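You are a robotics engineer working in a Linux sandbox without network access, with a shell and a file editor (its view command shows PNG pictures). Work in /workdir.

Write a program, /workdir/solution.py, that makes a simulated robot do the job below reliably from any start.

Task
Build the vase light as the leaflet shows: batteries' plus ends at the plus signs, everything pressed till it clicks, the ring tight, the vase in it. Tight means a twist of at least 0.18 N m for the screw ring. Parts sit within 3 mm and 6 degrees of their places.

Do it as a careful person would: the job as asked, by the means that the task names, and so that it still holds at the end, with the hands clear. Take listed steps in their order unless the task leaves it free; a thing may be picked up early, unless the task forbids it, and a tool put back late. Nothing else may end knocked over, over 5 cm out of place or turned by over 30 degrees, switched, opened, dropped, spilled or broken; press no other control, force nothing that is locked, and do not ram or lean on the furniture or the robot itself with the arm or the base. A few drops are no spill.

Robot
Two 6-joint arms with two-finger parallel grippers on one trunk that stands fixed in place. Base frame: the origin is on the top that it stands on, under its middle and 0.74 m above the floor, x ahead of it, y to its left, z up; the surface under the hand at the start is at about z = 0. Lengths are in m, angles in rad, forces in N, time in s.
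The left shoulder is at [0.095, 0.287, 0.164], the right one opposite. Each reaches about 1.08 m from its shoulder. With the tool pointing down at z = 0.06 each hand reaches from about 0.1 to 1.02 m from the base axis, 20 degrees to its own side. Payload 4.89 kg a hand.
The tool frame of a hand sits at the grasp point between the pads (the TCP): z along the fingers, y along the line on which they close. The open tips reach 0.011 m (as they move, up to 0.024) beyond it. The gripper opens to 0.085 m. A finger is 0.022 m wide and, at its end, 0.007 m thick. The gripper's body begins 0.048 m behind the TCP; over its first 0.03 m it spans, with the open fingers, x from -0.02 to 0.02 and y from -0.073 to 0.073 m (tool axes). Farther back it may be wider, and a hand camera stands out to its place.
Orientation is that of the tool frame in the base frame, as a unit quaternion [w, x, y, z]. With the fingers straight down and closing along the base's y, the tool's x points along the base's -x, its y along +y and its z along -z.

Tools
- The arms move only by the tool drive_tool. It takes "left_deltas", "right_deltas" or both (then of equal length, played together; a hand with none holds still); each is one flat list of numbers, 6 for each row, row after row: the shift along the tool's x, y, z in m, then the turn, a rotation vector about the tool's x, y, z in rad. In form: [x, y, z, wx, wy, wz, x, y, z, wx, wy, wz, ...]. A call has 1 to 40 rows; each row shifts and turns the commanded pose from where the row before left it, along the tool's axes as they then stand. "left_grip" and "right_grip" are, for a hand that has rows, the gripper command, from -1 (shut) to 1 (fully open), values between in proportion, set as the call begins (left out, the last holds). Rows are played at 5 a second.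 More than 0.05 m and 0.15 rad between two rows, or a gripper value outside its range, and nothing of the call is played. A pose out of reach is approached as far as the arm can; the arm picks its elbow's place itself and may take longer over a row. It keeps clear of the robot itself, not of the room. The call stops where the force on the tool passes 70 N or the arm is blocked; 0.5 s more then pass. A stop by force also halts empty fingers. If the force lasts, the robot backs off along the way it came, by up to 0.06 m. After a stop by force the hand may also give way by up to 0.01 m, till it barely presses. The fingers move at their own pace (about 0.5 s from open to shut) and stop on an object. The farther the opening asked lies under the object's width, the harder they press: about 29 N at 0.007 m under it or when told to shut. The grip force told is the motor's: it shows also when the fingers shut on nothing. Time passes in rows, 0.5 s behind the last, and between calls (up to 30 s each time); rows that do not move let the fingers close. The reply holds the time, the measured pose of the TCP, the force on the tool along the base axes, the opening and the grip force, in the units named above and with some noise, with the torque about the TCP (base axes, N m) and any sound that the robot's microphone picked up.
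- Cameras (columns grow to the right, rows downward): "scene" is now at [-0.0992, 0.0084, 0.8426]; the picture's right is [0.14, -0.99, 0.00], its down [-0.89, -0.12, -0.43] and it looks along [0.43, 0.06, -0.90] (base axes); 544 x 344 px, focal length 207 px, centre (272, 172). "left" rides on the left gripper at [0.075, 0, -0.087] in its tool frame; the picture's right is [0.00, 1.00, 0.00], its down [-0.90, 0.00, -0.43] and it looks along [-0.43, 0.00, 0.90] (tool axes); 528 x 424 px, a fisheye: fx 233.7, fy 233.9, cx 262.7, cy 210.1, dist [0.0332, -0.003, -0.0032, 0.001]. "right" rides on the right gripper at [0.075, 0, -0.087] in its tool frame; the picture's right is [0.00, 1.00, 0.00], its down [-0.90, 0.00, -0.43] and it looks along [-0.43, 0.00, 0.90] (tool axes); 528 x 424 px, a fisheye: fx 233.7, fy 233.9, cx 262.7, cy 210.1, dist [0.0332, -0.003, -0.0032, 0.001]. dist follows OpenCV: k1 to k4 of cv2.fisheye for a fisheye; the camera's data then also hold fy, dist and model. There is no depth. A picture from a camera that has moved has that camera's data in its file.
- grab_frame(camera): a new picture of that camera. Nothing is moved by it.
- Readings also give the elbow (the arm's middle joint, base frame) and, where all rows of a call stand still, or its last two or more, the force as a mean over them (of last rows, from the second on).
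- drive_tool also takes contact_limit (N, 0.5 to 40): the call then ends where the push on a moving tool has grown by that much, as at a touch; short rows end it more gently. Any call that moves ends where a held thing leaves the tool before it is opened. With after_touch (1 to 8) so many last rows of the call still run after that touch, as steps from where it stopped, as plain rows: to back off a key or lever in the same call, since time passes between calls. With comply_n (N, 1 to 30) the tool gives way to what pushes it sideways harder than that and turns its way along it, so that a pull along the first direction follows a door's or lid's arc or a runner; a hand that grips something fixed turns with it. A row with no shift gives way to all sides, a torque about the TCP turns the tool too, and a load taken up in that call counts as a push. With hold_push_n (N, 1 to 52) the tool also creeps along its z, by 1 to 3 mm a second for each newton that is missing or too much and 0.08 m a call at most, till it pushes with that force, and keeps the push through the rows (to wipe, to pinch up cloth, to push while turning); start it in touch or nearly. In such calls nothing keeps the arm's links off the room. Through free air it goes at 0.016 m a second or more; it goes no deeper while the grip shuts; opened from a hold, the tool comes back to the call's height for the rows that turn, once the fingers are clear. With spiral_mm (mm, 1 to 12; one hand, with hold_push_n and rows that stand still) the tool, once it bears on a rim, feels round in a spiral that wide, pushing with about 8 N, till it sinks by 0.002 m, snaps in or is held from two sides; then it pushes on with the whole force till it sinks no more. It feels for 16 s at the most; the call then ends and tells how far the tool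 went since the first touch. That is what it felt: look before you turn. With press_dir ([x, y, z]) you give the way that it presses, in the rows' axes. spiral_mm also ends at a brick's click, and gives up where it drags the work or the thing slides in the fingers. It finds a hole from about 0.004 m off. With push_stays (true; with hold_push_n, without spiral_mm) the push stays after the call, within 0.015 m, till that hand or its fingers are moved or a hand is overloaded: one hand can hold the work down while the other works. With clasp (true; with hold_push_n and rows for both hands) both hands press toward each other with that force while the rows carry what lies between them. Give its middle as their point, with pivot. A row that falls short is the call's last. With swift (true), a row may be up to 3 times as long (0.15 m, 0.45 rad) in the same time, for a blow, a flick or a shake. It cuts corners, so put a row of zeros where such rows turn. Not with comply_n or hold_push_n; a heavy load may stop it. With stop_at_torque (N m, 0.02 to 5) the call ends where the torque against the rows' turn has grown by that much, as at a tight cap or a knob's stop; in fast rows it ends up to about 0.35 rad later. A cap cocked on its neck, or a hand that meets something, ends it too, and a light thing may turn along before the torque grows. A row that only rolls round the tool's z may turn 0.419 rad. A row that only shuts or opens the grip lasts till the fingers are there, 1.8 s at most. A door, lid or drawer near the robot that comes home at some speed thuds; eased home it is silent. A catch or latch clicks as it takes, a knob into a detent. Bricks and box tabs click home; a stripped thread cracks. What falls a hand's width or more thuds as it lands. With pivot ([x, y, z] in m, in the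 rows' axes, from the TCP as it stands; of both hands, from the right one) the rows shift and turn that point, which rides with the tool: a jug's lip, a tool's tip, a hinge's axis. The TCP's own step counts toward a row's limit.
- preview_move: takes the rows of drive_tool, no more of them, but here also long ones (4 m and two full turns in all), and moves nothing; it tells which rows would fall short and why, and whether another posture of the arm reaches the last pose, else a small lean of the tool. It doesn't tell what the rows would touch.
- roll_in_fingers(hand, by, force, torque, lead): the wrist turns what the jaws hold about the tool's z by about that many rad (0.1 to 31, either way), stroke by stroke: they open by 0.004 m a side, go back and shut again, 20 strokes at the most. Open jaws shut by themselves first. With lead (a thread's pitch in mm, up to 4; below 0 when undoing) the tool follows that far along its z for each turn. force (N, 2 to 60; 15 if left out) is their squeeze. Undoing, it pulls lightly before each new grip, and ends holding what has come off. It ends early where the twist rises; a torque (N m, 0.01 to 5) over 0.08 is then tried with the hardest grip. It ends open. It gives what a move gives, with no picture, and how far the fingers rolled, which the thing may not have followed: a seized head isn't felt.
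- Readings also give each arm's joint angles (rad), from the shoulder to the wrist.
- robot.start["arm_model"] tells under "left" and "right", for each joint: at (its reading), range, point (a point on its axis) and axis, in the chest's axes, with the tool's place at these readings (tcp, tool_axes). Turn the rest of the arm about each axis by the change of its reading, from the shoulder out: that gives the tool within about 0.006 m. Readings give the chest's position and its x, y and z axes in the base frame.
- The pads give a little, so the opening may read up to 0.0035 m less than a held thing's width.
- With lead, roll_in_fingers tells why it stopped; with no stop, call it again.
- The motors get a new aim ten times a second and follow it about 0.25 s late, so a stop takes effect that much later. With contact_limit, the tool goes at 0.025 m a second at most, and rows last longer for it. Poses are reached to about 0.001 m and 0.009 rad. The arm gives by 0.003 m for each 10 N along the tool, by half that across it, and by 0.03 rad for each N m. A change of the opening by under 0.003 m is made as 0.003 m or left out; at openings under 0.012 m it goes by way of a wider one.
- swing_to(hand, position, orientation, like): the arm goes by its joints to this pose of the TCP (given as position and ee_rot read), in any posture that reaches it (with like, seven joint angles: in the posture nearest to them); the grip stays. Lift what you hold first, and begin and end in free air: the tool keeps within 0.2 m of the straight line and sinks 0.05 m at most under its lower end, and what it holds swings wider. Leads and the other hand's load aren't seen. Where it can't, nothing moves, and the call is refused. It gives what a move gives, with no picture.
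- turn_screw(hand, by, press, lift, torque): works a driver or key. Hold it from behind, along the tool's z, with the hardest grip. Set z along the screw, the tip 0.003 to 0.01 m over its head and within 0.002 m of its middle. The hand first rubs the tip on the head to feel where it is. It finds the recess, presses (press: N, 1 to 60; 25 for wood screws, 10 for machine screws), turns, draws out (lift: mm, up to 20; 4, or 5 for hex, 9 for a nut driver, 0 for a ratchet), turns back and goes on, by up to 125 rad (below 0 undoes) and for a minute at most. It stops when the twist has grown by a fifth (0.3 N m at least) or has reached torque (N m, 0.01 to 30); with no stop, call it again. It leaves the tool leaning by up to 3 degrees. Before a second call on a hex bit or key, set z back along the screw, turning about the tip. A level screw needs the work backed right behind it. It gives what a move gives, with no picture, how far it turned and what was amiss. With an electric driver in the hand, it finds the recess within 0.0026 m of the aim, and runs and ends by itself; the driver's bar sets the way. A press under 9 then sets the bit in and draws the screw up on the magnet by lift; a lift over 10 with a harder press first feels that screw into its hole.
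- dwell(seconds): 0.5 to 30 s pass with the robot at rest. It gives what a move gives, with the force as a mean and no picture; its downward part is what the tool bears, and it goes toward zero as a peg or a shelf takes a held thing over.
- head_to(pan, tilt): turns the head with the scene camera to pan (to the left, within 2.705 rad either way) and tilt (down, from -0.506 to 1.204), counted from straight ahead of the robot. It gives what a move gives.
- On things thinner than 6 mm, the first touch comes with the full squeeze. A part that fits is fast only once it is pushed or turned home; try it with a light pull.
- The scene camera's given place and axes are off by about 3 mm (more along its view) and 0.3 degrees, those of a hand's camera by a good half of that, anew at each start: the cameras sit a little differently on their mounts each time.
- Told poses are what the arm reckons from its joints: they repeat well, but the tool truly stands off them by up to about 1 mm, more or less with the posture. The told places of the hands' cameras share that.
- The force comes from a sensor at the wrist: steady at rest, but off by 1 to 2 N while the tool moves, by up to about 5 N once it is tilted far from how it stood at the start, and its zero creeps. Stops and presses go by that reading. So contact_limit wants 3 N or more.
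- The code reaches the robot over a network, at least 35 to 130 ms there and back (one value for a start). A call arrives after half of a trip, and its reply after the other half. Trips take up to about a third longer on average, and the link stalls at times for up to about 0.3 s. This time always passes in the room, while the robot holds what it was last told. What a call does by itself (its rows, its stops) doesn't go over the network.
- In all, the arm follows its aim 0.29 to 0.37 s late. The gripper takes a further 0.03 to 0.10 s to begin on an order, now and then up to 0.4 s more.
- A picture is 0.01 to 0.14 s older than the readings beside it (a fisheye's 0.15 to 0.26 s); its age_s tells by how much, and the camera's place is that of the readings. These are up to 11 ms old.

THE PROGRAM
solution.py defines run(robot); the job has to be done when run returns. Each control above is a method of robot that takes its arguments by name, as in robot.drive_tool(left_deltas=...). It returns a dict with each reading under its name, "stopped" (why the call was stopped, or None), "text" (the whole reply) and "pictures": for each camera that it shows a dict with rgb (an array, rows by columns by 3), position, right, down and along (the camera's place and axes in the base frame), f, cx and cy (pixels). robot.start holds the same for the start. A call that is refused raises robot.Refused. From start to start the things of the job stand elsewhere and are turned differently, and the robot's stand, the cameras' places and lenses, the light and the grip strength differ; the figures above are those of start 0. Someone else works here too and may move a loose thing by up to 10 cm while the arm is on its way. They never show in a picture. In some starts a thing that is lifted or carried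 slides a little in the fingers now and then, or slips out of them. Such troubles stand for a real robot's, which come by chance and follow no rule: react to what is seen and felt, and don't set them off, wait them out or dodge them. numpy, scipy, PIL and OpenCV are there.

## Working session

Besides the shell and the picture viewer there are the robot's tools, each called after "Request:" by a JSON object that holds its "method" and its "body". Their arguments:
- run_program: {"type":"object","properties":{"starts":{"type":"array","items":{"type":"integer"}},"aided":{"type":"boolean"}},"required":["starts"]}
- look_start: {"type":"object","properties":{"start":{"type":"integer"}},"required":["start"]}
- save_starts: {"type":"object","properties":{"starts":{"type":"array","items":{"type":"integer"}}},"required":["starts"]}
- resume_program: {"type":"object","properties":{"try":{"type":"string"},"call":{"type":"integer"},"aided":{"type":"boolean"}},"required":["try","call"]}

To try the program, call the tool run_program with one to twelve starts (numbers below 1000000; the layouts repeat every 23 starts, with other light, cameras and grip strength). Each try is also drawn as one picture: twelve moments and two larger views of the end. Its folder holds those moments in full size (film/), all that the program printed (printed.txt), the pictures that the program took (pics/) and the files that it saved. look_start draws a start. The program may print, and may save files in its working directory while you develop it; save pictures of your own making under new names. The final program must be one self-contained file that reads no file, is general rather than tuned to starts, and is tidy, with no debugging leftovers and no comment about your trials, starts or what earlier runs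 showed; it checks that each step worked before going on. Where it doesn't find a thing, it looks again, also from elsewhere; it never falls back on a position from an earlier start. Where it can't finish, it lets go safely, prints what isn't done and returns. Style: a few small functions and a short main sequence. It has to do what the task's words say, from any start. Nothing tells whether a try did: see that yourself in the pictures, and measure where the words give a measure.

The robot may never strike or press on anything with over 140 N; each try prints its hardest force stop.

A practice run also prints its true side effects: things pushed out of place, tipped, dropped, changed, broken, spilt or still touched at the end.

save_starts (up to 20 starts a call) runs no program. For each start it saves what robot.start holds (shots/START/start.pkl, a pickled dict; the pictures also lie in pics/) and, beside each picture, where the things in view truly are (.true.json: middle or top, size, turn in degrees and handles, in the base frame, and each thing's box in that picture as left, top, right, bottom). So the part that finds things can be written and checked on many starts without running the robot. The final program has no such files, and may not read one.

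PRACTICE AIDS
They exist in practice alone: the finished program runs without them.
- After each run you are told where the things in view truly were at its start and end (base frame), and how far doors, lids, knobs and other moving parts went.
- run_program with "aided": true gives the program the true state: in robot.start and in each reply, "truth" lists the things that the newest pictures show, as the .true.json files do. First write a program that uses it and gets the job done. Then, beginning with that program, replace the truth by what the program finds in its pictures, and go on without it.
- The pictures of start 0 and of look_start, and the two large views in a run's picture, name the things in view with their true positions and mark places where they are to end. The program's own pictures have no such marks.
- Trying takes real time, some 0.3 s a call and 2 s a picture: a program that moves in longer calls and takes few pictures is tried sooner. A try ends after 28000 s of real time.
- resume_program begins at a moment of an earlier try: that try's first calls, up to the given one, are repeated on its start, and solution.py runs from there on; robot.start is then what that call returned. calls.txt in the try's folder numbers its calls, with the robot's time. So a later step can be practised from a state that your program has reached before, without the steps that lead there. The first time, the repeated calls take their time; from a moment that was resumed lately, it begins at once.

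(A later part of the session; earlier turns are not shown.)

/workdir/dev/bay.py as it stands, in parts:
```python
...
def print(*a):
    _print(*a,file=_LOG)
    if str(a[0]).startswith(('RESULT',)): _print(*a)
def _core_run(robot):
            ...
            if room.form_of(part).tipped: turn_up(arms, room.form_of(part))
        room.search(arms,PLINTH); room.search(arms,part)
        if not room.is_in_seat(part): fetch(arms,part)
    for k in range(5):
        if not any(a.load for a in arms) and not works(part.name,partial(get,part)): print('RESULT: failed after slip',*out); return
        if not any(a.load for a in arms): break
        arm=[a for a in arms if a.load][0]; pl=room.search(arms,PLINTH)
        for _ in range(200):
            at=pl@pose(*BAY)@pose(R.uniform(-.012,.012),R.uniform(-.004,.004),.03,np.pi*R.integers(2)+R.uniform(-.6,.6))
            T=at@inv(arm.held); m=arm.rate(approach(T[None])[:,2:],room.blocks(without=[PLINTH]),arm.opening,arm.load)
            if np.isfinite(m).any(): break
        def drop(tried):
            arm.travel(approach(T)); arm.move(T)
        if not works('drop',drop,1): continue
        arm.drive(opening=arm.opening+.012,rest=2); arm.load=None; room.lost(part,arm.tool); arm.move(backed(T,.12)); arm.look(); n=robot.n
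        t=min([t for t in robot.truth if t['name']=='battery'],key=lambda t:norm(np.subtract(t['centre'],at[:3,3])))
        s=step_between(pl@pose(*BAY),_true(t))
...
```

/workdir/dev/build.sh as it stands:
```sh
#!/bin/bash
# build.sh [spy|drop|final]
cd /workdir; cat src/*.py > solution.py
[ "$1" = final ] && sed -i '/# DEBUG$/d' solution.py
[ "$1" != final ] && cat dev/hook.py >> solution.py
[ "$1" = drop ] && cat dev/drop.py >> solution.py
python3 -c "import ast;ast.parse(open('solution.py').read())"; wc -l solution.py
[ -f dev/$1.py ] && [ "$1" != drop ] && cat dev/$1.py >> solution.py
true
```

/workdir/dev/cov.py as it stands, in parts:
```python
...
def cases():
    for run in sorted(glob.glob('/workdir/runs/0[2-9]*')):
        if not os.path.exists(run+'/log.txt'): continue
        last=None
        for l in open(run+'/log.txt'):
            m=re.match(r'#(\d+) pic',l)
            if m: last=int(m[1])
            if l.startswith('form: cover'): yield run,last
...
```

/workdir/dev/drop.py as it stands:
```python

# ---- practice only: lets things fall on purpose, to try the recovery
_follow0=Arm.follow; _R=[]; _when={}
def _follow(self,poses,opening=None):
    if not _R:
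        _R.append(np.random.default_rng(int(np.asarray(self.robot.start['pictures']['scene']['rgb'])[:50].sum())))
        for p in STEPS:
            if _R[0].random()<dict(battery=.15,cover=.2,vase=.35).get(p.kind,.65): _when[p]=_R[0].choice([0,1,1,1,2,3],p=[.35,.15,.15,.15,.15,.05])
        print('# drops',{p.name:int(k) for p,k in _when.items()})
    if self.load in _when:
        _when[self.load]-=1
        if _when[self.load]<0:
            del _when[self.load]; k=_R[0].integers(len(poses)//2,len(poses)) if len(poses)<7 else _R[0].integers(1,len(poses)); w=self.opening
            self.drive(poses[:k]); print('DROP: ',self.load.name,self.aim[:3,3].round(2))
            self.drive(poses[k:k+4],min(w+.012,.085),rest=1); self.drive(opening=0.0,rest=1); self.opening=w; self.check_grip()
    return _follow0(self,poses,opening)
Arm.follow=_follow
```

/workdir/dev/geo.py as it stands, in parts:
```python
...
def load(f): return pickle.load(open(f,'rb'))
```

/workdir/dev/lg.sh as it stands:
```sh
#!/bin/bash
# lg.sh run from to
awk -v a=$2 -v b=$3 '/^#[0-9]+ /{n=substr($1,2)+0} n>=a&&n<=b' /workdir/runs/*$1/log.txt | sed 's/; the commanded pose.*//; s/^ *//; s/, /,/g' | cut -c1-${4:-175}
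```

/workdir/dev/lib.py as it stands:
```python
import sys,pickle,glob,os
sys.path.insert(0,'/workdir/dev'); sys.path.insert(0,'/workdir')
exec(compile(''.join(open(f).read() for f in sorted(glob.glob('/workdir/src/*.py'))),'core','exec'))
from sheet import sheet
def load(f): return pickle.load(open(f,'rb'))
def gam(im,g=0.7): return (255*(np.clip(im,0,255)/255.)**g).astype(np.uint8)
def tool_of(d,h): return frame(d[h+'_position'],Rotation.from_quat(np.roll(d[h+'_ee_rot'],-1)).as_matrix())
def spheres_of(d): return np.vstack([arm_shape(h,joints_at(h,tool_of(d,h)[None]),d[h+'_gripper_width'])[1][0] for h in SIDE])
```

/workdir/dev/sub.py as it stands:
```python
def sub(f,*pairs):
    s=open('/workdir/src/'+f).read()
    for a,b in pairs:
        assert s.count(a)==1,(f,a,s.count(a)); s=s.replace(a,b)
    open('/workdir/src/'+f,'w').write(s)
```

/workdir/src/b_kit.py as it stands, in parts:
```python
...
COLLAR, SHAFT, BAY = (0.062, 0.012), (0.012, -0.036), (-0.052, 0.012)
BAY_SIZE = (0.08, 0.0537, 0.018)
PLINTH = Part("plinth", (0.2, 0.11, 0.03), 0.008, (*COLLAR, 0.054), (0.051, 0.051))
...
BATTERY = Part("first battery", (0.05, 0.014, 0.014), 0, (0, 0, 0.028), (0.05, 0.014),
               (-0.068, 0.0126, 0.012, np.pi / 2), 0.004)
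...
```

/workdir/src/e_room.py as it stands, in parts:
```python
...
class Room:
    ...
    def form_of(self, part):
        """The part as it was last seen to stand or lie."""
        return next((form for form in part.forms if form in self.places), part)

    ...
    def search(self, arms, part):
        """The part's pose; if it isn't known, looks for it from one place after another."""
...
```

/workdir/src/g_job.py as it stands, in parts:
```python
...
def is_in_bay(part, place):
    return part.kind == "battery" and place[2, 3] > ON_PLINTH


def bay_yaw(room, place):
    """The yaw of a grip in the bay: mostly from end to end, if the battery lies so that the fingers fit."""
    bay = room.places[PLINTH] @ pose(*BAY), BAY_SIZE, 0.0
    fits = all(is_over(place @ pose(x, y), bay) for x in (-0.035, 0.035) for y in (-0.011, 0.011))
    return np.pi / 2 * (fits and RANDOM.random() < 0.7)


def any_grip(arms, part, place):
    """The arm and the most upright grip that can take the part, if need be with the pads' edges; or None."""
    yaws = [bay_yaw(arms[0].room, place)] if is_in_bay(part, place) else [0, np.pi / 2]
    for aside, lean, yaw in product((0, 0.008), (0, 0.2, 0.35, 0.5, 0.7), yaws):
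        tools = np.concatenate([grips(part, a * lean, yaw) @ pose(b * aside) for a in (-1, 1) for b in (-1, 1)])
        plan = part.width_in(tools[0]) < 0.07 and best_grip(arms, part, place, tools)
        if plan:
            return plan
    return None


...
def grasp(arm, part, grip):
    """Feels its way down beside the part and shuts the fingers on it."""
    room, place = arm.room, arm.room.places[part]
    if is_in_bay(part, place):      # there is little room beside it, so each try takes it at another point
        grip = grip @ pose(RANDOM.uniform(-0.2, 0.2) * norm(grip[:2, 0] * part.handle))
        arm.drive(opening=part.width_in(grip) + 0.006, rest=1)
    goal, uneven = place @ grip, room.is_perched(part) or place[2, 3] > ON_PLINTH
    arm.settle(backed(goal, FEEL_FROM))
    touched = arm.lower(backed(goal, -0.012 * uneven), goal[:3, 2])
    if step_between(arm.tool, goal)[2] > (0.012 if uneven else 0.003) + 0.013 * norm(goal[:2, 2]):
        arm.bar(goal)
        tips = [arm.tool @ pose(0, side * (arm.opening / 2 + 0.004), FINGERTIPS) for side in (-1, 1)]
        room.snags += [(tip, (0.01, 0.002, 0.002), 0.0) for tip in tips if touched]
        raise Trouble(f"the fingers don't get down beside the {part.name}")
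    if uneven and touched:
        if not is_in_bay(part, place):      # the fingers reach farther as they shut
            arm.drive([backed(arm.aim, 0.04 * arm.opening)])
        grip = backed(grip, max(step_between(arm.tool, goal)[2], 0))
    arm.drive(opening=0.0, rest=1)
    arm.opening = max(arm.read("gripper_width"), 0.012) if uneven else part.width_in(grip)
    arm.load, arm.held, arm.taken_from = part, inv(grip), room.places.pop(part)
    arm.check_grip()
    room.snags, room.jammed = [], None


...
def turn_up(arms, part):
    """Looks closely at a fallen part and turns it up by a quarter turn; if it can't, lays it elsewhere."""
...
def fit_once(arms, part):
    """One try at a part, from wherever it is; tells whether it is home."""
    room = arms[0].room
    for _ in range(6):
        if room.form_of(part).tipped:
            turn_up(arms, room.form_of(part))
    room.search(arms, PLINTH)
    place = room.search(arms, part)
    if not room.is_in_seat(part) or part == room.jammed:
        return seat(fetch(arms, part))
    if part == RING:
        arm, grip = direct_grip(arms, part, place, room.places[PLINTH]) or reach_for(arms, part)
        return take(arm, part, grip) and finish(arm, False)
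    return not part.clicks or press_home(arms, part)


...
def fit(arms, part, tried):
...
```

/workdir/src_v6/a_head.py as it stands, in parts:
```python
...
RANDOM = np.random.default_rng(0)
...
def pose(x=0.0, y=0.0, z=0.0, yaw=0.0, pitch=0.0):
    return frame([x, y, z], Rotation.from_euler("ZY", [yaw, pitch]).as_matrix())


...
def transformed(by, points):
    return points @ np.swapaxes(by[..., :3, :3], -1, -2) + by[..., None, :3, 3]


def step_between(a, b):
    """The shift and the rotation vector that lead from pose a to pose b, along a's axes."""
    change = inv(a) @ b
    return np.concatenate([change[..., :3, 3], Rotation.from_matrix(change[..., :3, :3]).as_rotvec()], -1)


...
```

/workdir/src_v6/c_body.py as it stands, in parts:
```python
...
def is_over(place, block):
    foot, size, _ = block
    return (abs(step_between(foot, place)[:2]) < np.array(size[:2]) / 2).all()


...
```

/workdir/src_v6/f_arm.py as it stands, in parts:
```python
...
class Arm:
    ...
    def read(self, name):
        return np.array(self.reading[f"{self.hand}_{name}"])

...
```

```bash
cd /workdir/dev; cat > t3.py <<'E'
from pv import *
import re
for run_ in sorted(glob.glob(f'/workdir/runs/{sys.argv[1]}_start*')):
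    print(run_[-3:]); L=open(run_+'/log.txt').read().split('\n'); last=None
    for i,l in enumerate(L):
        m=re.match(r'#(\d+) pic',l)
        if m: last=int(m[1])
        m=re.match(r'#(\d+) t\d+ (\w) feel<lower<grasp n\d+ (\[.*?\]) F (\[.*?\]) w (\S+)',l)
        if m and 'feel<lower' not in L[i+1]:
            d=load(f'{run_}/p{last:03d}.pkl'); pl=d['places']['plinth']@pose(*BAY); p=np.array(eval(m[3]))
            t=min([t for t in d['truth'] if t['name']=='battery'],key=lambda t:norm(np.subtract(t['centre'],p)))
            if norm(np.subtract(t['centre'],pl[:3,3]))>.05: continue
            c=transformed(inv(pl),np.array([t['centre'],p]))*1000; yaw=(t['yaw']+90-np.degrees(np.arctan2(pl[1,0],pl[0,0]))+90)%180-90
            nx=[re.search(r'\[\S*,(\S*?)\] F (\S+) w (\S+)',x) for x in L[i+1:i+3]]
            print(f' #{m[1]} bat({c[0,0]:.0f},{c[0,1]:.0f},{yaw:.0f}d) tcp({c[1,0]:.1f},{c[1,1]:.1f},{c[1,2]:.1f}) open {float(m[5])*1000:.0f} ->',*[f'z{float(x[1])*1000:.0f} w{float(x[3])*1000:.0f}' if x else '['+y[15:50]+']' for x,y in zip(nx,L[i+1:i+3])],'STOP' if 'passed its' in L[i+1] else '')
E
python3 t3.py 059
```

```text
324
 #36 bat(-4,3,-7d) tcp(-4.4,-0.2,47.2) open 56 -> [<take<fetch n1 [0.2367, -0.0641, 0.] [the first battery is not in the fin] 
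 #49 bat(-13,2,-5d) tcp(-10.6,2.4,43.0) open 20 -> [<take<fetch n1 [0.2422, -0.065, 0.0] [fetch<get n4 [0.2421, -0.0651, 0.05] 
 #86 bat(-8,-4,-5d) tcp(-4.7,-2.4,43.1) open 20 -> [p<take<fetch n1 [0.2357, -0.0612, 0] [<fetch<get n4 [0.2356, -0.0619, 0.0] 
 #102 bat(-9,-2,-5d) tcp(-13.6,-1.4,43.0) open 20 -> [sp<take<fetch n1 [0.2439, -0.0604, ] [t<fetch<get n4 [0.2436, -0.0601, 0.] 
 #117 bat(-8,-2,-6d) tcp(-12.0,-1.1,43.1) open 20 -> [sp<take<fetch n1 [0.2427, -0.0615, ] [t<fetch<get n4 [0.2425, -0.061, 0.0] 
 #133 bat(-9,-1,-6d) tcp(-12.9,0.4,43.2) open 20 -> [sp<take<fetch n1 [0.2439, -0.0627, ] [the first battery is not in the fin] 
 #146 bat(-9,0,-8d) tcp(-13.6,0.7,43.1) open 20 -> [sp<take<fetch n1 [0.2448, -0.0622, ] [the first battery is not in the fin] 
 #159 bat(-9,1,-9d) tcp(-6.9,0.4,43.0) open 20 -> [sp<take<fetch n1 [0.238, -0.0636, 0] [t<fetch<get n4 [0.2377, -0.0637, 0.] 
 #174 bat(-10,1,-7d) tcp(-12.0,0.9,43.1) open 20 -> [sp<take<fetch n1 [0.2435, -0.0644, ] [the first battery is not in the fin] 
 #189 bat(-10,1,-8d) tcp(-19.5,3.3,44.5) open 20 -> [sp<take<fetch n1 [0.2509, -0.0639, ] [the first battery is not in the fin] 
 #204 bat(-10,-2,-8d) tcp(-11.6,-1.1,43.3) open 20 -> [sp<take<fetch n1 [0.242, -0.061, 0.] [t<fetch<get n4 [0.2417, -0.0611, 0.] 
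 #239 bat(-2,1,-7d) tcp(-1.5,0.3,43.8) open 56 -> [sp<take<fetch n1 [0.2353, -0.0658, ] [the first battery is not in the fin] 
 #252 bat(-3,2,-8d) tcp(-2.4,1.3,43.9) open 56 -> [sp<take<fetch n1 [0.2358, -0.0665, ] [the first battery is not in the fin] 
 #265 bat(12,1,-9d) tcp(4.7,2.2,43.0) open 20 -> [sp<take<fetch n1 [0.2291, -0.0701, ] [the first battery is not in the fin] 
 #278 bat(12,2,-8d) tcp(17.1,1.0,43.1) open 20 -> [sp<take<fetch n1 [0.2169, -0.0715, ] [t<fetch<get n4 [0.2168, -0.0715, 0.] 
 #346 bat(2,-3,2d) tcp(1.0,-4.3,43.3) open 56 -> [sp<take<fetch n1 [0.2302, -0.0636, ] [the first battery is not in the fin] 
 #359 bat(1,-1,2d) tcp(0.7,-0.8,43.0) open 56 -> [sp<take<fetch n1 [0.2313, -0.0656, ] [t<fetch<get n4 [0.2312, -0.0651, 0.] 
 #376 bat(-5,-3,2d) tcp(-0.7,-3.3,44.6) open 20 -> [sp<take<fetch n1 [0.2326, -0.0617, ] [the first battery is not in the fin] 
 #391 bat(-5,-1,1d) tcp(-14.0,-1.5,43.1) open 20 -> [sp<take<fetch n1 [0.2452, -0.0588, ] [t<fetch<get n4 [0.2448, -0.0585, 0.] 
 #430 bat(-8,-5,0d) tcp(-2.6,-5.2,48.0) open 20 -> [sp<take<fetch n1 [0.2338, -0.0598, ] [the first battery is not in the fin] 
 #445 bat(-9,-3,0d) tcp(-14.3,-2.4,43.0) open 20 -> [sp<take<fetch n1 [0.2456, -0.0598, ] [the first battery is not in the fin] 
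 #458 bat(-7,-1,1d) tcp(0.7,0.1,43.0) open 20 -> [sp<take<fetch n1 [0.2326, -0.0652, ] [t<fetch<get n4 [0.2319, -0.0641, 0.] 
 #473 bat(-8,-4,1d) tcp(-15.9,-4.5,47.9) open 20 -> [sp<take<fetch n1 [0.2463, -0.0562, ] [the first battery is not in the fin] 
 #486 bat(-8,-4,0d) tcp(-4.6,-4.1,47.7) open 20 -> [sp<take<fetch n1 [0.2352, -0.0595, ] [the first battery is not in the fin] 
 #499 bat(-8,-4,0d) tcp(1.4,-4.3,48.0) open 20 -> [sp<take<fetch n1 [0.23, -0.061, 0.0] [the first battery is not in the fin] 
 #512 bat(-8,-3,1d) tcp(-6.3,-2.9,45.6) open 20 -> [sp<take<fetch n1 [0.2375, -0.0589, ] [the first battery is not in the fin] 
 #525 bat(-9,-2,0d) tcp(-6.9,-1.9,43.3) open 20 -> [sp<take<fetch n1 [0.2385, -0.0603, ] [t<fetch<get n4 [0.2383, -0.0603, 0.] 
326
 #38 bat(-11,-3,-3d) tcp(-14.7,-3.2,43.3) open 20 -> [<take<fetch n1 [0.1892, -0.0606, 0.] [the first battery is not in the fin] 
 #51 bat(-11,-5,-2d) tcp(-15.0,-3.6,43.0) open 20 -> [<take<fetch n1 [0.1868, -0.0628, 0.] [fetch<get n4 [0.1868, -0.0636, 0.05] 
 #86 bat(9,-3,6d) tcp(11.2,-1.6,43.1) open 20 -> [p<take<fetch n1 [0.2134, -0.0706, 0] [<fetch<get n4 [0.2134, -0.0704, 0.0] 
 #124 bat(-2,-3,-13d) tcp(-2.3,-5.0,43.8) open 56 -> [sp<take<fetch n1 [0.1998, -0.0683, ] [the first battery is not in the fin] 
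 #137 bat(-4,-1,-12d) tcp(-4.1,-0.8,43.4) open 20 -> [sp<take<fetch n1 [0.1988, -0.0638, ] [t<fetch<get n4 [0.199, -0.0638, 0.0] 
 #174 bat(3,4,0d) tcp(4.7,3.3,43.7) open 56 -> [sp<take<fetch n1 [0.2096, -0.0636, ] [the first battery is not in the fin] 
 #187 bat(9,4,1d) tcp(11.0,4.8,47.9) open 20 -> [sp<take<fetch n1 [0.2155, -0.064, 0] [the first battery is not in the fin] 
 #202 bat(9,4,1d) tcp(9.9,4.0,48.0) open 20 -> [sp<take<fetch n1 [0.2143, -0.0644, ] [the first battery is not in the fin] 
 #215 bat(9,5,1d) tcp(14.4,4.0,46.0) open 20 -> [sp<take<fetch n1 [0.2191, -0.0656, ] [the first battery is not in the fin] 
 #230 bat(9,4,1d) tcp(-0.2,3.0,45.0) open 20 -> [sp<take<fetch n1 [0.2051, -0.0605, ] [the first battery is not in the fin] 
 #243 bat(9,0,2d) tcp(16.5,0.6,43.3) open 20 -> [sp<take<fetch n1 [0.2194, -0.0692, ] [the first battery is not in the fin] 
 #258 bat(10,1,2d) tcp(11.3,2.1,43.2) open 20 -> [sp<take<fetch n1 [0.2143, -0.0678, ] [t<fetch<get n4 [0.2142, -0.0678, 0.] 
 #294 bat(-12,2,4d) tcp(-17.4,1.7,43.3) open 20 -> [sp<take<fetch n1 [0.1887, -0.0577, ] [t<fetch<get n4 [0.1881, -0.0579, 0.] 
332
 #36 bat(-4,0,-0d) tcp(0.8,-0.4,43.6) open 20 -> [<take<fetch n1 [0.345, 0.2998, 0.04] [the first battery is not in the fin] 
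 #51 bat(-5,-1,-1d) tcp(0.2,-1.0,43.4) open 20 -> [<take<fetch n1 [0.3441, 0.2997, 0.0] [the first battery is not in the fin] 
 #66 bat(-4,2,-2d) tcp(-7.3,2.7,43.2) open 20 -> [p<take<fetch n1 [0.3357, 0.3007, 0.] [<fetch<get n4 [0.3358, 0.3007, 0.05] 
 #83 bat(8,6,41d) tcp(3.8,2.8,44.1) open 20 -> [p<take<fetch n1 [0.3465, 0.3049, 0.] [<fetch<get n4 [0.3465, 0.3048, 0.05] 
 #119 bat(-4,0,4d) tcp(-14.4,-1.0,43.5) open 20 -> [sp<take<fetch n1 [0.3298, 0.2936, 0] [the first battery is not in the fin] STOP
 #132 bat(-4,-1,4d) tcp(1.1,-0.4,43.3) open 20 -> [sp<take<fetch n1 [0.3456, 0.2996, 0] [the first battery is not in the fin] 
 #148 bat(-4,-2,1d) tcp(-2.7,-2.4,43.8) open 56 -> [sp<take<fetch n1 [0.3416, 0.2976, 0] [the first battery is not in the fin] STOP
 #162 bat(2,-3,2d) tcp(3.7,-3.2,44.0) open 56 -> [sp<take<fetch n1 [0.3505, 0.2995, 0] [the first battery is not in the fin] STOP
 #177 bat(15,-1,1d) tcp(7.7,-0.2,43.4) open 20 -> [sp<take<fetch n1 [0.3517, 0.302, 0.] [the first battery is not in the fin] 
 #194 bat(14,-1,1d) tcp(-1.9,0.9,45.6) open 56 -> [sp<take<fetch n1 [0.3428, 0.3007, 0] [the first battery is not in the fin] 
 #207 bat(15,-0,1d) tcp(18.8,-0.2,43.5) open 20 -> [sp<turn_up<get n1 [0.3613, 0.3052, ] [t<turn_up<get n4 [0.361, 0.305, 0.0] 
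 #226 bat(15,-0,1d) tcp(-9.1,0.3,43.4) open 20 -> [sp<take<fetch n1 [0.3343, 0.2978, 0] [the first battery is not in the fin] 
 #254 bat(14,-1,1d) tcp(17.0,-0.8,43.5) open 20 -> [sp<take<fetch n1 [0.3592, 0.3037, 0] [the first battery is not in the fin] 
 #269 bat(14,-0,-0d) tcp(15.4,-0.2,43.5) open 20 -> [sp<take<fetch n1 [0.3591, 0.3042, 0] [the first battery is not in the fin] 
335
 #48 bat(-5,1,-3d) tcp(7.9,2.3,43.9) open 20 -> [<turn_up<get n1 [0.3894, 0.3726, 0.] [turn_up<get n4 [0.389, 0.3726, 0.05] 
 #88 bat(-2,1,3d) tcp(-5.2,2.1,49.9) open 56 -> [p<turn_up<get n1 [0.3941, 0.3836, 0] [the first battery is not in the fin] 
 #101 bat(-1,0,2d) tcp(-2.6,0.3,44.7) open 56 -> [sp<take<fetch n1 [0.3922, 0.3826, 0] [the first battery is not in the fin] 
 #116 bat(5,2,3d) tcp(4.3,1.5,44.4) open 56 -> [sp<take<fetch n1 [0.3907, 0.3748, 0] [the first battery is not in the fin] STOP
 #130 bat(15,3,3d) tcp(9.4,4.0,46.3) open 20 -> [sp<take<fetch n1 [0.3908, 0.3699, 0] [the first battery is not in the fin] 
 #143 bat(16,4,2d) tcp(5.9,3.7,46.3) open 19 -> [sp<take<fetch n1 [0.3923, 0.3729, 0] [the first battery is not in the fin] 
 #158 bat(15,4,-0d) tcp(17.3,2.7,43.8) open 20 -> [sp<take<fetch n1 [0.3874, 0.3626, 0] [the first battery is not in the fin] 
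 #173 bat(15,4,-2d) tcp(23.9,2.5,44.9) open 20 -> [sp<take<fetch n1 [0.3845, 0.3573, 0] [the first battery is not in the fin] 
 #186 bat(17,-0,1d) tcp(11.8,0.5,43.9) open 20 -> [sp<take<fetch n1 [0.386, 0.3694, 0.] [t<fetch<get n4 [0.3855, 0.3692, 0.0] 
 #205 bat(16,-1,1d) tcp(8.1,1.5,43.8) open 20 -> [sp<take<fetch n1 [0.388, 0.372, 0.0] [t<fetch<get n4 [0.3875, 0.3717, 0.0] 
 #223 bat(17,-0,-0d) tcp(16.5,-0.2,43.7) open 19 -> [sp<take<fetch n1 [0.3842, 0.3653, 0] [t<fetch<get n4 [0.3839, 0.3649, 0.0] 
 #242 bat(16,-1,0d) tcp(10.6,1.2,43.9) open 19 -> [sp<take<fetch n1 [0.3877, 0.3704, 0] [t<fetch<get n4 [0.3873, 0.3703, 0.0] 
```

```bash
cd /workdir/dev; cat > /tmp/e.py <<'E'
import sys; sys.path.insert(0,'/workdir/dev')
from sub import sub
sub('g_job.py',('''def bay_yaw(room, place):
    """The yaw of a grip in the bay: mostly from end to end, if the battery lies so that the fingers fit."""
    bay = room.places[PLINTH] @ pose(*BAY), BAY_SIZE, 0.0
    fits = all(is_over(place @ pose(x, y), bay) for x in (-0.035, 0.035) for y in (-0.011, 0.011))
    return np.pi / 2 * (fits and RANDOM.random() < 0.7)
''','''def is_between_clips(room, part, place):
    """Whether a battery lies along the bay, on its floor, where upright fingers would stand on the clips."""
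    floor = room.places[PLINTH] @ pose(*BAY), (BAY_SIZE[0] + 0.01, 0.03, 0), 0.0
    return part == BATTERY and all(is_over(place @ pose(x), floor) for x in (-0.025, 0.025))
'''),
('''    yaws = [bay_yaw(arms[0].room, place)] if is_in_bay(part, place) else [0, np.pi / 2]
    for aside, lean, yaw in product((0, 0.008), (0, 0.2, 0.35, 0.5, 0.7), yaws):
''','''    leans = (0.5, 0.35, 0) if is_between_clips(arms[0].room, part, place) else (0, 0.2, 0.35, 0.5, 0.7)
    for aside, lean, yaw in product((0, 0.008), leans, [0] if is_in_bay(part, place) else [0, np.pi / 2]):
'''),
('''        grip = grip @ pose(RANDOM.uniform(-0.2, 0.2) * norm(grip[:2, 0] * part.handle))
''','''        grip = pose(RANDOM.uniform(-0.01, 0.01)) @ grip
'''))
E
python3 /tmp/e.py; grep -n "def is_between_clips" -A5 ../src/g_job.py; cd ..; bash dev/build.sh bay
```

```text
59:def is_between_clips(room, part, place):
60-    """Whether a battery lies along the bay, on its floor, where upright fingers would stand on the clips."""
61-    floor = room.places[PLINTH] @ pose(*BAY), (BAY_SIZE[0] + 0.01, 0.03, 0), 0.0
62-    return part == BATTERY and all(is_over(place @ pose(x), floor) for x in (-0.025, 0.025))
63-
64-
1769 solution.py
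```

Request:
{"method": "run_program", "body": {"starts": [332,335,324,326], "aided": true}}

```text
start 332: the program ran to its end; ended at 423 s after 262 calls; force stops 0; side effects: vl cell0 is still touched; picture: runs/060_start332/film.png
truly, at the start (base frame, m): walnut plinth middle [0.397, 0.303, 0.021], turned 16.0 degrees; diffuser cap middle [0.194, 0.365, 0.008], turned -25.0 degrees; orange bud vase middle [0.282, 0.136, 0.058], turned -24.0 degrees; battery middle [0.618, 0.395, 0.015], turned -144.0 degrees; battery middle [0.582, 0.37, 0.015], turned -144.0 degrees; battery cover middle [0.612, 0.56, 0.01], turned 152.0 degrees; lamp puck middle [0.032, 0.125, 0.012], turned 8.0 degrees; screw ring middle [0.089, 0.273, 0.016], turned -88.0 degrees; dimmer knob middle [0.301, 0.503, 0.009], turned -23.0 degrees; leaflet middle [0.525, -0.01, 0.133], turned -132.0 degrees; cell holder middle [0.601, 0.383, 0.006], turned -144.0 degrees
truly, at the end (base frame, m): walnut plinth middle [0.397, 0.303, 0.021], turned 16.0 degrees; diffuser cap middle [0.194, 0.365, 0.008], turned -25.0 degrees; orange bud vase middle [0.282, 0.136, 0.058], turned -24.0 degrees; battery middle [0.23, 0.279, 0.158], turned 112.0 degrees; battery cover middle [0.612, 0.56, 0.01], turned 152.0 degrees; lamp puck middle [0.032, 0.125, 0.012], turned 8.0 degrees; screw ring middle [0.089, 0.273, 0.016], turned -88.0 degrees; dimmer knob middle [0.301, 0.503, 0.009], turned -23.0 degrees; leaflet middle [0.525, -0.01, 0.133], turned -132.0 degrees; cell holder middle [0.601, 0.383, 0.006], turned -144.0 degrees
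RESULT: (-5,-3,z19,-0d)@22:1/48 (2,-1,z19,-5d)@75:0/33 (-0,-1,z19,-24d)@113:3/71 (6,1,z19,8d)@189:0/34 (0,-1,z19,-5d)@228:0/34

start 335: the program ran to its end; ended at 414 s after 237 calls; force stops 0; side effects: vl cell1 is still touched; picture: runs/060_start335/film.png
truly, at the start (base frame, m): walnut plinth middle [0.355, 0.337, 0.021], turned -117.0 degrees; diffuser cap middle [0.16, 0.228, 0.008], turned -71.0 degrees; orange bud vase middle [0.242, 0.04, 0.058], turned 70.0 degrees; battery middle [0.609, 0.427, 0.015], turned -145.0 degrees; battery middle [0.573, 0.402, 0.015], turned -145.0 degrees; battery cover middle [0.347, 0.581, 0.01], turned -54.0 degrees; lamp puck middle [0.21, 0.262, 0.012], turned 140.0 degrees; screw ring middle [0.073, 0.169, 0.016], turned -25.0 degrees; dimmer knob middle [0.585, 0.555, 0.009], turned -80.0 degrees; leaflet middle [0.522, 0.027, 0.133], turned -121.0 degrees; cell holder middle [0.592, 0.415, 0.006], turned -145.0 degrees
truly, at the end (base frame, m): walnut plinth middle [0.355, 0.337, 0.021], turned -117.0 degrees; diffuser cap middle [0.16, 0.228, 0.008], turned -71.0 degrees; orange bud vase middle [0.242, 0.04, 0.058], turned 70.0 degrees; battery middle [0.609, 0.427, 0.015], turned -145.0 degrees; battery middle [0.504, 0.509, 0.157], turned 156.0 degrees; battery cover middle [0.347, 0.581, 0.01], turned -54.0 degrees; lamp puck middle [0.21, 0.262, 0.012], turned 140.0 degrees; screw ring middle [0.073, 0.169, 0.016], turned -25.0 degrees; dimmer knob middle [0.585, 0.555, 0.009], turned -80.0 degrees; cell holder middle [0.592, 0.415, 0.006], turned -145.0 degrees; corner post middle [-0.057, -0.106, 0.054], turned -135.0 degrees; corner post middle [-0.092, -0.141, 0.054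], turned -135.0 degrees; corner post middle [-0.127, -0.177, 0.054], turned -135.0 degrees; lantern roof middle [-0.042, -0.269, 0.028], turned -135.0 degrees; post holder middle [-0.11, -0.159, 0.012], turned -135.0 degrees; dome nut middle [-0.107, -0.048, 0.009], turned -135.0 degrees
RESULT: (-7,-1,z19,-2d)@23:1/35 (-2,-2,z19,4d)@63:0/37 (4,-2,z19,13d)@105:2/56 (-5,0,z19,8d)@166:0/33 (-4,1,z19,7d)@204:0/33

start 324: the program ran to its end; ended at 545 s after 345 calls; force stops 0; side effects: vl cell0 is still touched; picture: runs/060_start324/film.png
truly, at the start (base frame, m): walnut plinth middle [0.179, -0.071, 0.021], turned -161.0 degrees; diffuser cap middle [0.162, -0.364, 0.008], turned 15.0 degrees; orange bud vase middle [0.355, -0.116, 0.058], turned -180.0 degrees; battery middle [0.214, 0.216, 0.015], turned -82.0 degrees; battery middle [0.22, 0.172, 0.015], turned -82.0 degrees; battery cover middle [0.326, 0.136, 0.01], turned 167.0 degrees; lamp puck middle [0.33, -0.3, 0.012], turned -126.0 degrees; screw ring middle [0.314, -0.369, 0.016], turned -177.0 degrees; leaflet middle [0.559, -0.285, 0.133], turned -78.0 degrees
truly, at the end (base frame, m): walnut plinth middle [0.178, -0.07, 0.021], turned -161.0 degrees; diffuser cap middle [0.162, -0.364, 0.008], turned 15.0 degrees; orange bud vase middle [0.355, -0.116, 0.058], turned -180.0 degrees; battery middle [0.228, -0.061, 0.019], turned 109.0 degrees; battery middle [0.22, 0.172, 0.015], turned -82.0 degrees; battery cover middle [0.326, 0.136, 0.01], turned 167.0 degrees; lamp puck middle [0.33, -0.3, 0.012], turned -126.0 degrees; screw ring middle [0.314, -0.369, 0.016], turned -177.0 degrees; dimmer knob middle [0.078, 0.289, 0.009], turned 45.0 degrees; cell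 holder middle [0.217, 0.195, 0.006], turned -82.0 degrees; leaflet middle [0.559, -0.285, 0.133], turned -78.0 degrees
RESULT: (-10,1,z19,8d)@23:0/34 (5,3,z19,-7d)@62:0/33 (3,1,z19,-3d)@100:0/32 (9,-2,z19,-4d)@137:0/33 (6,-5,z19,-1d)@175:FAIL/170

start 326: the program ran to its end; ended at 423 s after 256 calls; force stops 0; side effects: vl cell0 is still touched; picture: runs/060_start326/film.png
truly, at the start (base frame, m): walnut plinth middle [0.248, -0.095, 0.021], turned -21.0 degrees; diffuser cap middle [0.414, -0.172, 0.008], turned 26.0 degrees; orange bud vase middle [0.393, -0.352, 0.058], turned 9.0 degrees; battery middle [0.217, 0.249, 0.015], turned -97.0 degrees; battery middle [0.212, 0.205, 0.015], turned -97.0 degrees; battery cover middle [0.2, 0.428, 0.01], turned -87.0 degrees; lamp puck middle [0.211, 0.053, 0.012], turned -147.0 degrees; screw ring middle [0.05, -0.129, 0.016], turned -169.0 degrees; dimmer knob middle [0.325, 0.402, 0.009], turned -62.0 degrees; leaflet middle [0.634, -0.122, 0.133], turned -99.0 degrees
truly, at the end (base frame, m): walnut plinth middle [0.247, -0.095, 0.021], turned -21.0 degrees; diffuser cap middle [0.414, -0.172, 0.008], turned 26.0 degrees; orange bud vase middle [0.393, -0.352, 0.058], turned 9.0 degrees; battery middle [0.289, 0.023, 0.157], turned -115.0 degrees; battery middle [0.212, 0.205, 0.015], turned -97.0 degrees; battery cover middle [0.2, 0.428, 0.01], turned -87.0 degrees; lamp puck middle [0.211, 0.053, 0.012], turned -147.0 degrees; screw ring middle [0.05, -0.129, 0.016], turned -169.0 degrees; dimmer knob middle [0.325, 0.402, 0.009], turned -62.0 degrees; cell holder middle [0.215, 0.228, 0.006], turned -97.0 degrees; leaflet middle [0.634, -0.122, 0.133], turned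 -99.0 degrees
RESULT: (-12,-3,z19,-2d)@23:0/33 (6,-5,z19,-1d)@61:2/61 (-2,1,z19,-21d)@127:0/33 (2,-4,z19,9d)@165:0/34 (-14,-0,z24,16d)@204:1/52
```

```bash
cd /workdir/dev; sed -i 's/nx=\[re.search.*/nx=L[i+1:i+3]/; s/,\*\[f.z{float.*$/,re.search(r"(\\S*)\\] F .* w (\\S+)",L[i+1]).groups() if " F " in L[i+1] else L[i+1], "OK" if "lift" in L[i+2] else "")/' t3.py; python3 t3.py 060 | sed -n '1,/^332/p' | cut -c1-120; bash lg.sh 060_start324 175 235 130 2>/dev/null | grep -v "^#" | head -30
```

```text
324
 #37 bat(-11,1,8d) tcp(3.6,2.8,43.0) open 20 -> ('0.0433', '0.014') OK
 #76 bat(4,3,-7d) tcp(19.6,1.5,40.8) open 20 -> ('0.0411', '0.014') OK
 #113 bat(3,1,-3d) tcp(13.4,0.5,44.4) open 20 -> ('0.0448', '0.0137') OK
 #150 bat(9,-2,-4d) tcp(23.8,-3.7,40.4) open 19 -> ('0.0416', '0.014') OK
 #189 bat(6,-5,-0d) tcp(11.9,-5.4,48.5) open 20 -> ('0.0517', '0.0') 
 #202 bat(6,-4,0d) tcp(16.8,-3.9,46.8) open 20 -> ('0.0515', '0.0') 
 #217 bat(6,-4,0d) tcp(13.1,-3.7,47.3) open 20 -> ('0.0515', '0.0') 
 #230 bat(6,-5,0d) tcp(23.1,-5.0,48.5) open 20 -> ('0.0515', '0.0') 
 #243 bat(6,-5,0d) tcp(8.6,-5.1,48.7) open 20 -> ('0.0515', '0.0') 
 #258 bat(6,-5,0d) tcp(14.8,-3.8,46.2) open 20 -> ('0.0516', '0.0') 
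 #272 bat(6,-4,0d) tcp(8.7,-4.7,48.7) open 20 -> ('0.0512', '0.0') 
 #286 bat(6,-5,0d) tcp(14.8,-6.0,48.8) open 20 -> ('0.0518', '0.0') 
 #299 bat(6,-4,1d) tcp(24.6,-3.6,45.8) open 20 -> ('0.0514', '0.0') 
 #314 bat(5,-5,1d) tcp(16.1,-4.8,48.9) open 20 -> ('0.0515', '0.0') 
 #329 bat(4,-5,0d) tcp(5.6,-5.4,48.9) open 20 -> ('0.0516', '0.0') 
 #344 bat(3,-5,-0d) tcp(5.4,-5.0,48.8) open 20 -> ('0.0518', '0.0') 
326
 #36 bat(-10,-4,-1d) tcp(8.9,-4.5,45.5) open 20 -> ('0.0464', '0.0137') OK
 #75 bat(7,-6,-0d) tcp(15.4,-6.1,48.8) open 20 -> ('0.0516', '0.0') 
 #90 bat(6,-5,1d) tcp(26.1,-4.3,46.6) open 19 -> ('0.0517', '0.0') 
 #103 bat(7,-3,1d) tcp(27.8,-2.2,45.3) open 20 -> ('0.0455', '0.0137') OK
 #141 bat(-1,-1,-21d) tcp(10.3,-3.4,43.3) open 20 -> ('0.0437', '0.0139') OK
 #179 bat(3,-2,9d) tcp(18.9,0.3,41.7) open 20 -> ('0.0415', '0.0139') OK
 #218 bat(-14,0,16d) tcp(-3.7,4.4,42.1) open 20 -> ('0.0423', '0.0139') OK
 #237 bat(-14,-1,14d) tcp(-13.3,-0.0,45.0) open 20 -> ('0.045', '0.0139') OK
332
seen pli(0.5 0.4 -0.6d) vas(-2.8 1.6) rin(0.1 -1.2) cov(-0.1 1.6 0.1d) bat(0.3 -1.3 1.9d) puc(-0.3 -0.4) cap(0.2 -0.3) kno(-1.9 -0
seen pli(0.1 0.2 -0.6d) bat(5.1 -0.1 0.7d)
seen pli(-0.3 -0.0 -0.7d) bat(2.9 -0.2 0.8d)
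first battery: the first battery is not in the fingers
seen pli(0.0 -0.8 -0.5d) vas(-1.6 0.5) rin(0.4 -2.2) cov(-0.2 0.7 0.2d) bat(0.9 0.2 2.0d) puc(-1.2 -1.9) bat+NEW[ 0.224 -0.063  0.
seen pli(-0.0 -0.4 -0.3d) vas(0.4 0.7) cov(0.1 1.9 0.1d) bat(0.7 -1.1 2.0d) puc(-0.2 -1.1) bat(0.1 -0.7 0.3d) rin(2.5 -5.1)
seen vas(0.8 0.8) bat(-0.1 -0.1 -0.0d)
first battery: the first battery is not in the fingers
seen pli(0.5 -0.5 -0.3d) vas(-1.2 1.5) rin(0.7 -0.3) cov(0.4 2.2 0.1d) bat(-0.0 -1.0 1.9d) puc(0.0 -1.4) cap(-1.1 -0.4) bat+NEW[ 0
seen pli(0.1 -0.4 -0.4d) vas(0.6 1.1) rin(3.6 -5.5) cov(-0.1 2.3 -0.0d) bat(0.5 -1.4 1.3d) puc(0.2 -1.0) bat(0.4 -0.6 0.1d)
seen vas(1.0 0.6) bat(-0.3 -0.1 0.7d)
first battery: the first battery is not in the fingers
seen pli(0.7 -0.0 -0.3d) vas(-1.2 2.3) rin(0.3 0.5) cov(0.3 3.2 -0.4d) bat(-0.4 -1.8 1.4d) puc(0.9 -0.7) kno(-1.8 -1.9) bat+NEW[ 0
seen pli(-0.2 0.0 -0.3d) vas(-0.3 1.3) cov(-0.1 2.3 0.2d) bat(0.5 -1.6 1.3d) puc(0.2 -0.2) bat(0.6 -0.1 -0.4d)
seen vas(1.2 0.4) bat(0.3 0.1 -0.7d)
first battery: the first battery is not in the fingers
seen pli(0.5 -0.4 -0.2d) vas(1.1 0.6) rin(0.0 -0.6) cov(0.7 2.0 0.3d) bat(-0.4 -0.9 2.2d) puc(0.0 -0.9) cap(-0.4 -0.6) kno(-1.6 -0
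```

```bash
cd /workdir/dev; cat > /tmp/e.py <<'E'
import sys; sys.path.insert(0,'/workdir/dev')
from sub import sub
sub('g_job.py',('''    floor = room.places[PLINTH] @ pose(*BAY), (BAY_SIZE[0] + 0.01, 0.03, 0), 0.0
    return part == BATTERY and all(is_over(place @ pose(x), floor) for x in (-0.025, 0.025))
''','''    lane = room.places[PLINTH] @ pose(*BAY), (BAY_SIZE[0] + 0.01, 0.03, 0), 0.0
    return part == BATTERY and all(is_over(place @ pose(x), lane) for x in (-0.025, 0.025))
'''),
('''    """Whether a battery lies along the bay, on its floor, where upright fingers would stand on the clips."""''',
 '''    """Whether a battery lies along the empty bay, where only leaning fingers get down, between the clips."""'''),
('''        grip = pose(RANDOM.uniform(-0.01, 0.01)) @ grip
''','''        inward = np.clip(step_between(place, room.places[PLINTH] @ pose(*BAY))[1] / 2, -0.002, 0.002)
        grip = pose(RANDOM.uniform(-0.01, 0.01), inward) @ grip
'''),
('''    for _ in range(6):
        if room.form_of(part).tipped:
            turn_up(arms, room.form_of(part))
    room.search(arms, PLINTH)
''','''    for _ in range(6):
        room.search(arms, PLINTH)
        if room.form_of(part).tipped:
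            turn_up(arms, room.form_of(part))
'''))
E
python3 /tmp/e.py; sed -i 's/R.uniform(-.004,.004),.03,np.pi\*R.integers(2)+R.uniform(-.6,.6))/R.uniform(-.007,.007),.03,np.pi*R.integers(2)+R.normal(0,.35))/' bay.py; cd ..; bash dev/build.sh bay
```

```text
1770 solution.py
```

Request:
{"method": "run_program", "body": {"starts": [324,326,328,333], "aided": true}}

```text
start 324: the program ran to its end; ended at 385 s after 214 calls; force stops 0; side effects: vl cell0 is still touched; picture: runs/061_start324/film.png
truly, at the start (base frame, m): walnut plinth middle [0.179, -0.071, 0.021], turned -161.0 degrees; diffuser cap middle [0.162, -0.364, 0.008], turned 15.0 degrees; orange bud vase middle [0.355, -0.116, 0.058], turned -180.0 degrees; battery middle [0.214, 0.216, 0.015], turned -82.0 degrees; battery middle [0.22, 0.172, 0.015], turned -82.0 degrees; battery cover middle [0.326, 0.136, 0.01], turned 167.0 degrees; lamp puck middle [0.33, -0.3, 0.012], turned -126.0 degrees; screw ring middle [0.314, -0.369, 0.016], turned -177.0 degrees; leaflet middle [0.559, -0.285, 0.133], turned -78.0 degrees
truly, at the end (base frame, m): walnut plinth middle [0.179, -0.071, 0.021], turned -161.0 degrees; diffuser cap middle [0.162, -0.364, 0.008], turned 15.0 degrees; orange bud vase middle [0.355, -0.116, 0.058], turned -180.0 degrees; battery middle [0.362, -0.249, 0.157], turned 57.0 degrees; battery middle [0.22, 0.172, 0.015], turned -82.0 degrees; battery cover middle [0.326, 0.136, 0.01], turned 167.0 degrees; lamp puck middle [0.33, -0.3, 0.012], turned -126.0 degrees; screw ring middle [0.314, -0.369, 0.016], turned -177.0 degrees; dimmer knob middle [0.078, 0.289, 0.009], turned 45.0 degrees; leaflet middle [0.559, -0.285, 0.133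], turned -78.0 degrees; corner post middle [0.285, -0.565, 0.054], turned -90.0 degrees; dome nut middle [0.208, -0.56, 0.009], turned -90.0 degrees; corner post middle [0.285, -0.615, 0.054], turned -90.0 degrees; post holder middle [0.285, -0.64, 0.012], turned -90.0 degrees; dome nut middle [0.208, -0.615, 0.009], turned -90.0 degrees; corner post middle [0.285, -0.665, 0.054], turned -90.0 degrees
RESULT: (9,-0,z19,10d)@24:0/31 (-10,3,z19,-1d)@60:0/34 (4,3,z19,-9d)@99:0/34 (-5,-4,z19,-1d)@138:0/34 (3,1,z19,3d)@177:0/37

start 326: the program ran to its end; ended at 402 s after 229 calls; force stops 0; side effects: vl cell0 is still touched; picture: runs/061_start326/film.png
truly, at the start (base frame, m): walnut plinth middle [0.248, -0.095, 0.021], turned -21.0 degrees; diffuser cap middle [0.414, -0.172, 0.008], turned 26.0 degrees; orange bud vase middle [0.393, -0.352, 0.058], turned 9.0 degrees; battery middle [0.217, 0.249, 0.015], turned -97.0 degrees; battery middle [0.212, 0.205, 0.015], turned -97.0 degrees; battery cover middle [0.2, 0.428, 0.01], turned -87.0 degrees; lamp puck middle [0.211, 0.053, 0.012], turned -147.0 degrees; screw ring middle [0.05, -0.129, 0.016], turned -169.0 degrees; dimmer knob middle [0.325, 0.402, 0.009], turned -62.0 degrees; leaflet middle [0.634, -0.122, 0.133], turned -99.0 degrees
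truly, at the end (base frame, m): walnut plinth middle [0.248, -0.094, 0.021], turned -22.0 degrees; diffuser cap middle [0.414, -0.172, 0.008], turned 26.0 degrees; orange bud vase middle [0.393, -0.352, 0.058], turned 9.0 degrees; battery middle [0.121, 0.039, 0.157], turned 120.0 degrees; battery middle [0.212, 0.205, 0.015], turned -97.0 degrees; battery cover middle [0.2, 0.428, 0.01], turned -87.0 degrees; lamp puck middle [0.211, 0.053, 0.012], turned -147.0 degrees; screw ring middle [0.05, -0.129, 0.016], turned -169.0 degrees; dimmer knob middle [0.325, 0.402, 0.009], turned -62.0 degrees; cell holder middle [0.215, 0.228, 0.006], turned -97.0 degrees
RESULT: (-10,4,z19,2d)@24:0/34 (5,0,z19,12d)@63:0/34 (-2,0,z19,-8d)@102:0/33 (-2,-1,z19,-3d)@140:0/34 (-15,0,z25,-41d)@179:1/50

start 328: the program ran to its end; ended at 420 s after 247 calls; force stops 0; side effects: vl cell0 is still touched; picture: runs/061_start328/film.png
truly, at the start (base frame, m): walnut plinth middle [0.23, 0.377, 0.021], turned -138.0 degrees; diffuser cap middle [0.058, 0.299, 0.008], turned 121.0 degrees; orange bud vase middle [0.212, 0.018, 0.058], turned -68.0 degrees; battery middle [0.308, 0.66, 0.015], turned -75.0 degrees; battery middle [0.319, 0.617, 0.015], turned -75.0 degrees; battery cover middle [0.112, 0.628, 0.01], turned 14.0 degrees; lamp puck middle [0.244, 0.195, 0.012], turned -107.0 degrees; screw ring middle [0.086, 0.145, 0.016], turned 63.0 degrees; dimmer knob middle [0.171, 0.772, 0.009], turned -83.0 degrees; lantern roof middle [0.41, -0.27, 0.028], turned -90.0 degrees; cell holder middle [0.313, 0.64, 0.006], turned -75.0 degrees; corner post middle [0.285, -0.265, 0.054], turned -90.0 degrees; corner post middle [0.285, -0.315, 0.054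], turned -90.0 degrees; corner post middle [0.285, -0.215, 0.054], turned -90.0 degrees; corner post middle [0.285, -0.165, 0.054], turned -90.0 degrees
truly, at the end (base frame, m): walnut plinth middle [0.257, 0.364, 0.021], turned -127.0 degrees; diffuser cap middle [0.058, 0.299, 0.008], turned 121.0 degrees; orange bud vase middle [0.212, 0.018, 0.058], turned -68.0 degrees; battery middle [0.318, 0.242, 0.157], turned -104.0 degrees; battery middle [0.319, 0.617, 0.015], turned -75.0 degrees; battery cover middle [0.112, 0.628, 0.01], turned 14.0 degrees; lamp puck middle [0.244, 0.195, 0.012], turned -107.0 degrees; screw ring middle [0.086, 0.145, 0.016], turned 63.0 degrees; dimmer knob middle [0.171, 0.772, 0.009], turned -83.0 degrees; leaflet middle [0.621, 0.272, 0.133], turned -83.0 degrees; corner post middle [0.285, -0.165, 0.054], turned -90.0 degrees; cell holder middle [0.313, 0.64, 0.006], turned -75.0 degrees; dome nut middle [0.208, -0.16, 0.009], turned -90.0 degrees
RESULT: (7,-3,z19,-2d)@57:0/34 (-8,-1,z19,2d)@96:0/34 (-6,0,z19,-9d)@135:0/34 (-2,-1,z19,-5d)@175:0/34 (11,1,z19,-9d)@214:0/33

start 333: the program ran to its end; ended at 346 s after 216 calls; force stops 0; side effects: vl cell0 is still touched; picture: runs/061_start333/film.png
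truly, at the start (base frame, m): walnut plinth middle [0.183, -0.095, 0.021], turned 29.0 degrees; diffuser cap middle [0.353, -0.071, 0.008], turned 121.0 degrees; orange bud vase middle [0.356, -0.31, 0.058], turned 142.0 degrees; battery middle [0.357, 0.225, 0.015], turned -86.0 degrees; battery middle [0.36, 0.181, 0.015], turned -86.0 degrees; battery cover middle [0.196, 0.269, 0.01], turned -11.0 degrees; lamp puck middle [0.413, -0.187, 0.012], turned -125.0 degrees; screw ring middle [0.245, -0.477, 0.016], turned -128.0 degrees; dimmer knob middle [0.461, 0.063, 0.009], turned -80.0 degrees; leaflet middle [0.605, -0.226, 0.133], turned -91.0 degrees; cell holder middle [0.358, 0.204, 0.006], turned -86.0 degrees
truly, at the end (base frame, m): walnut plinth middle [0.183, -0.095, 0.021], turned 29.0 degrees; diffuser cap middle [0.353, -0.071, 0.008], turned 121.0 degrees; orange bud vase middle [0.356, -0.31, 0.058], turned 142.0 degrees; battery middle [0.329, -0.152, 0.158], turned -82.0 degrees; battery middle [0.36, 0.181, 0.015], turned -86.0 degrees; battery cover middle [0.196, 0.269, 0.01], turned -11.0 degrees; lamp puck middle [0.413, -0.187, 0.012], turned -125.0 degrees; screw ring middle [0.245, -0.477, 0.016], turned -128.0 degrees; dimmer knob middle [0.461, 0.063, 0.009], turned -80.0 degrees; leaflet middle [0.605, -0.226, 0.133], turned -91.0 degrees; cell holder middle [0.358, 0.204, 0.006], turned -86.0 degrees
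RESULT: (-9,1,z19,-11d)@24:0/32 (8,-1,z19,-9d)@61:0/34 (1,0,z19,9d)@100:0/34 (2,5,z19,-1d)@139:0/34 (7,-5,z23,-23d)@178:0/38
```

```bash
cd /workdir; bash dev/build.sh bat
```

```text
1770 solution.py
```

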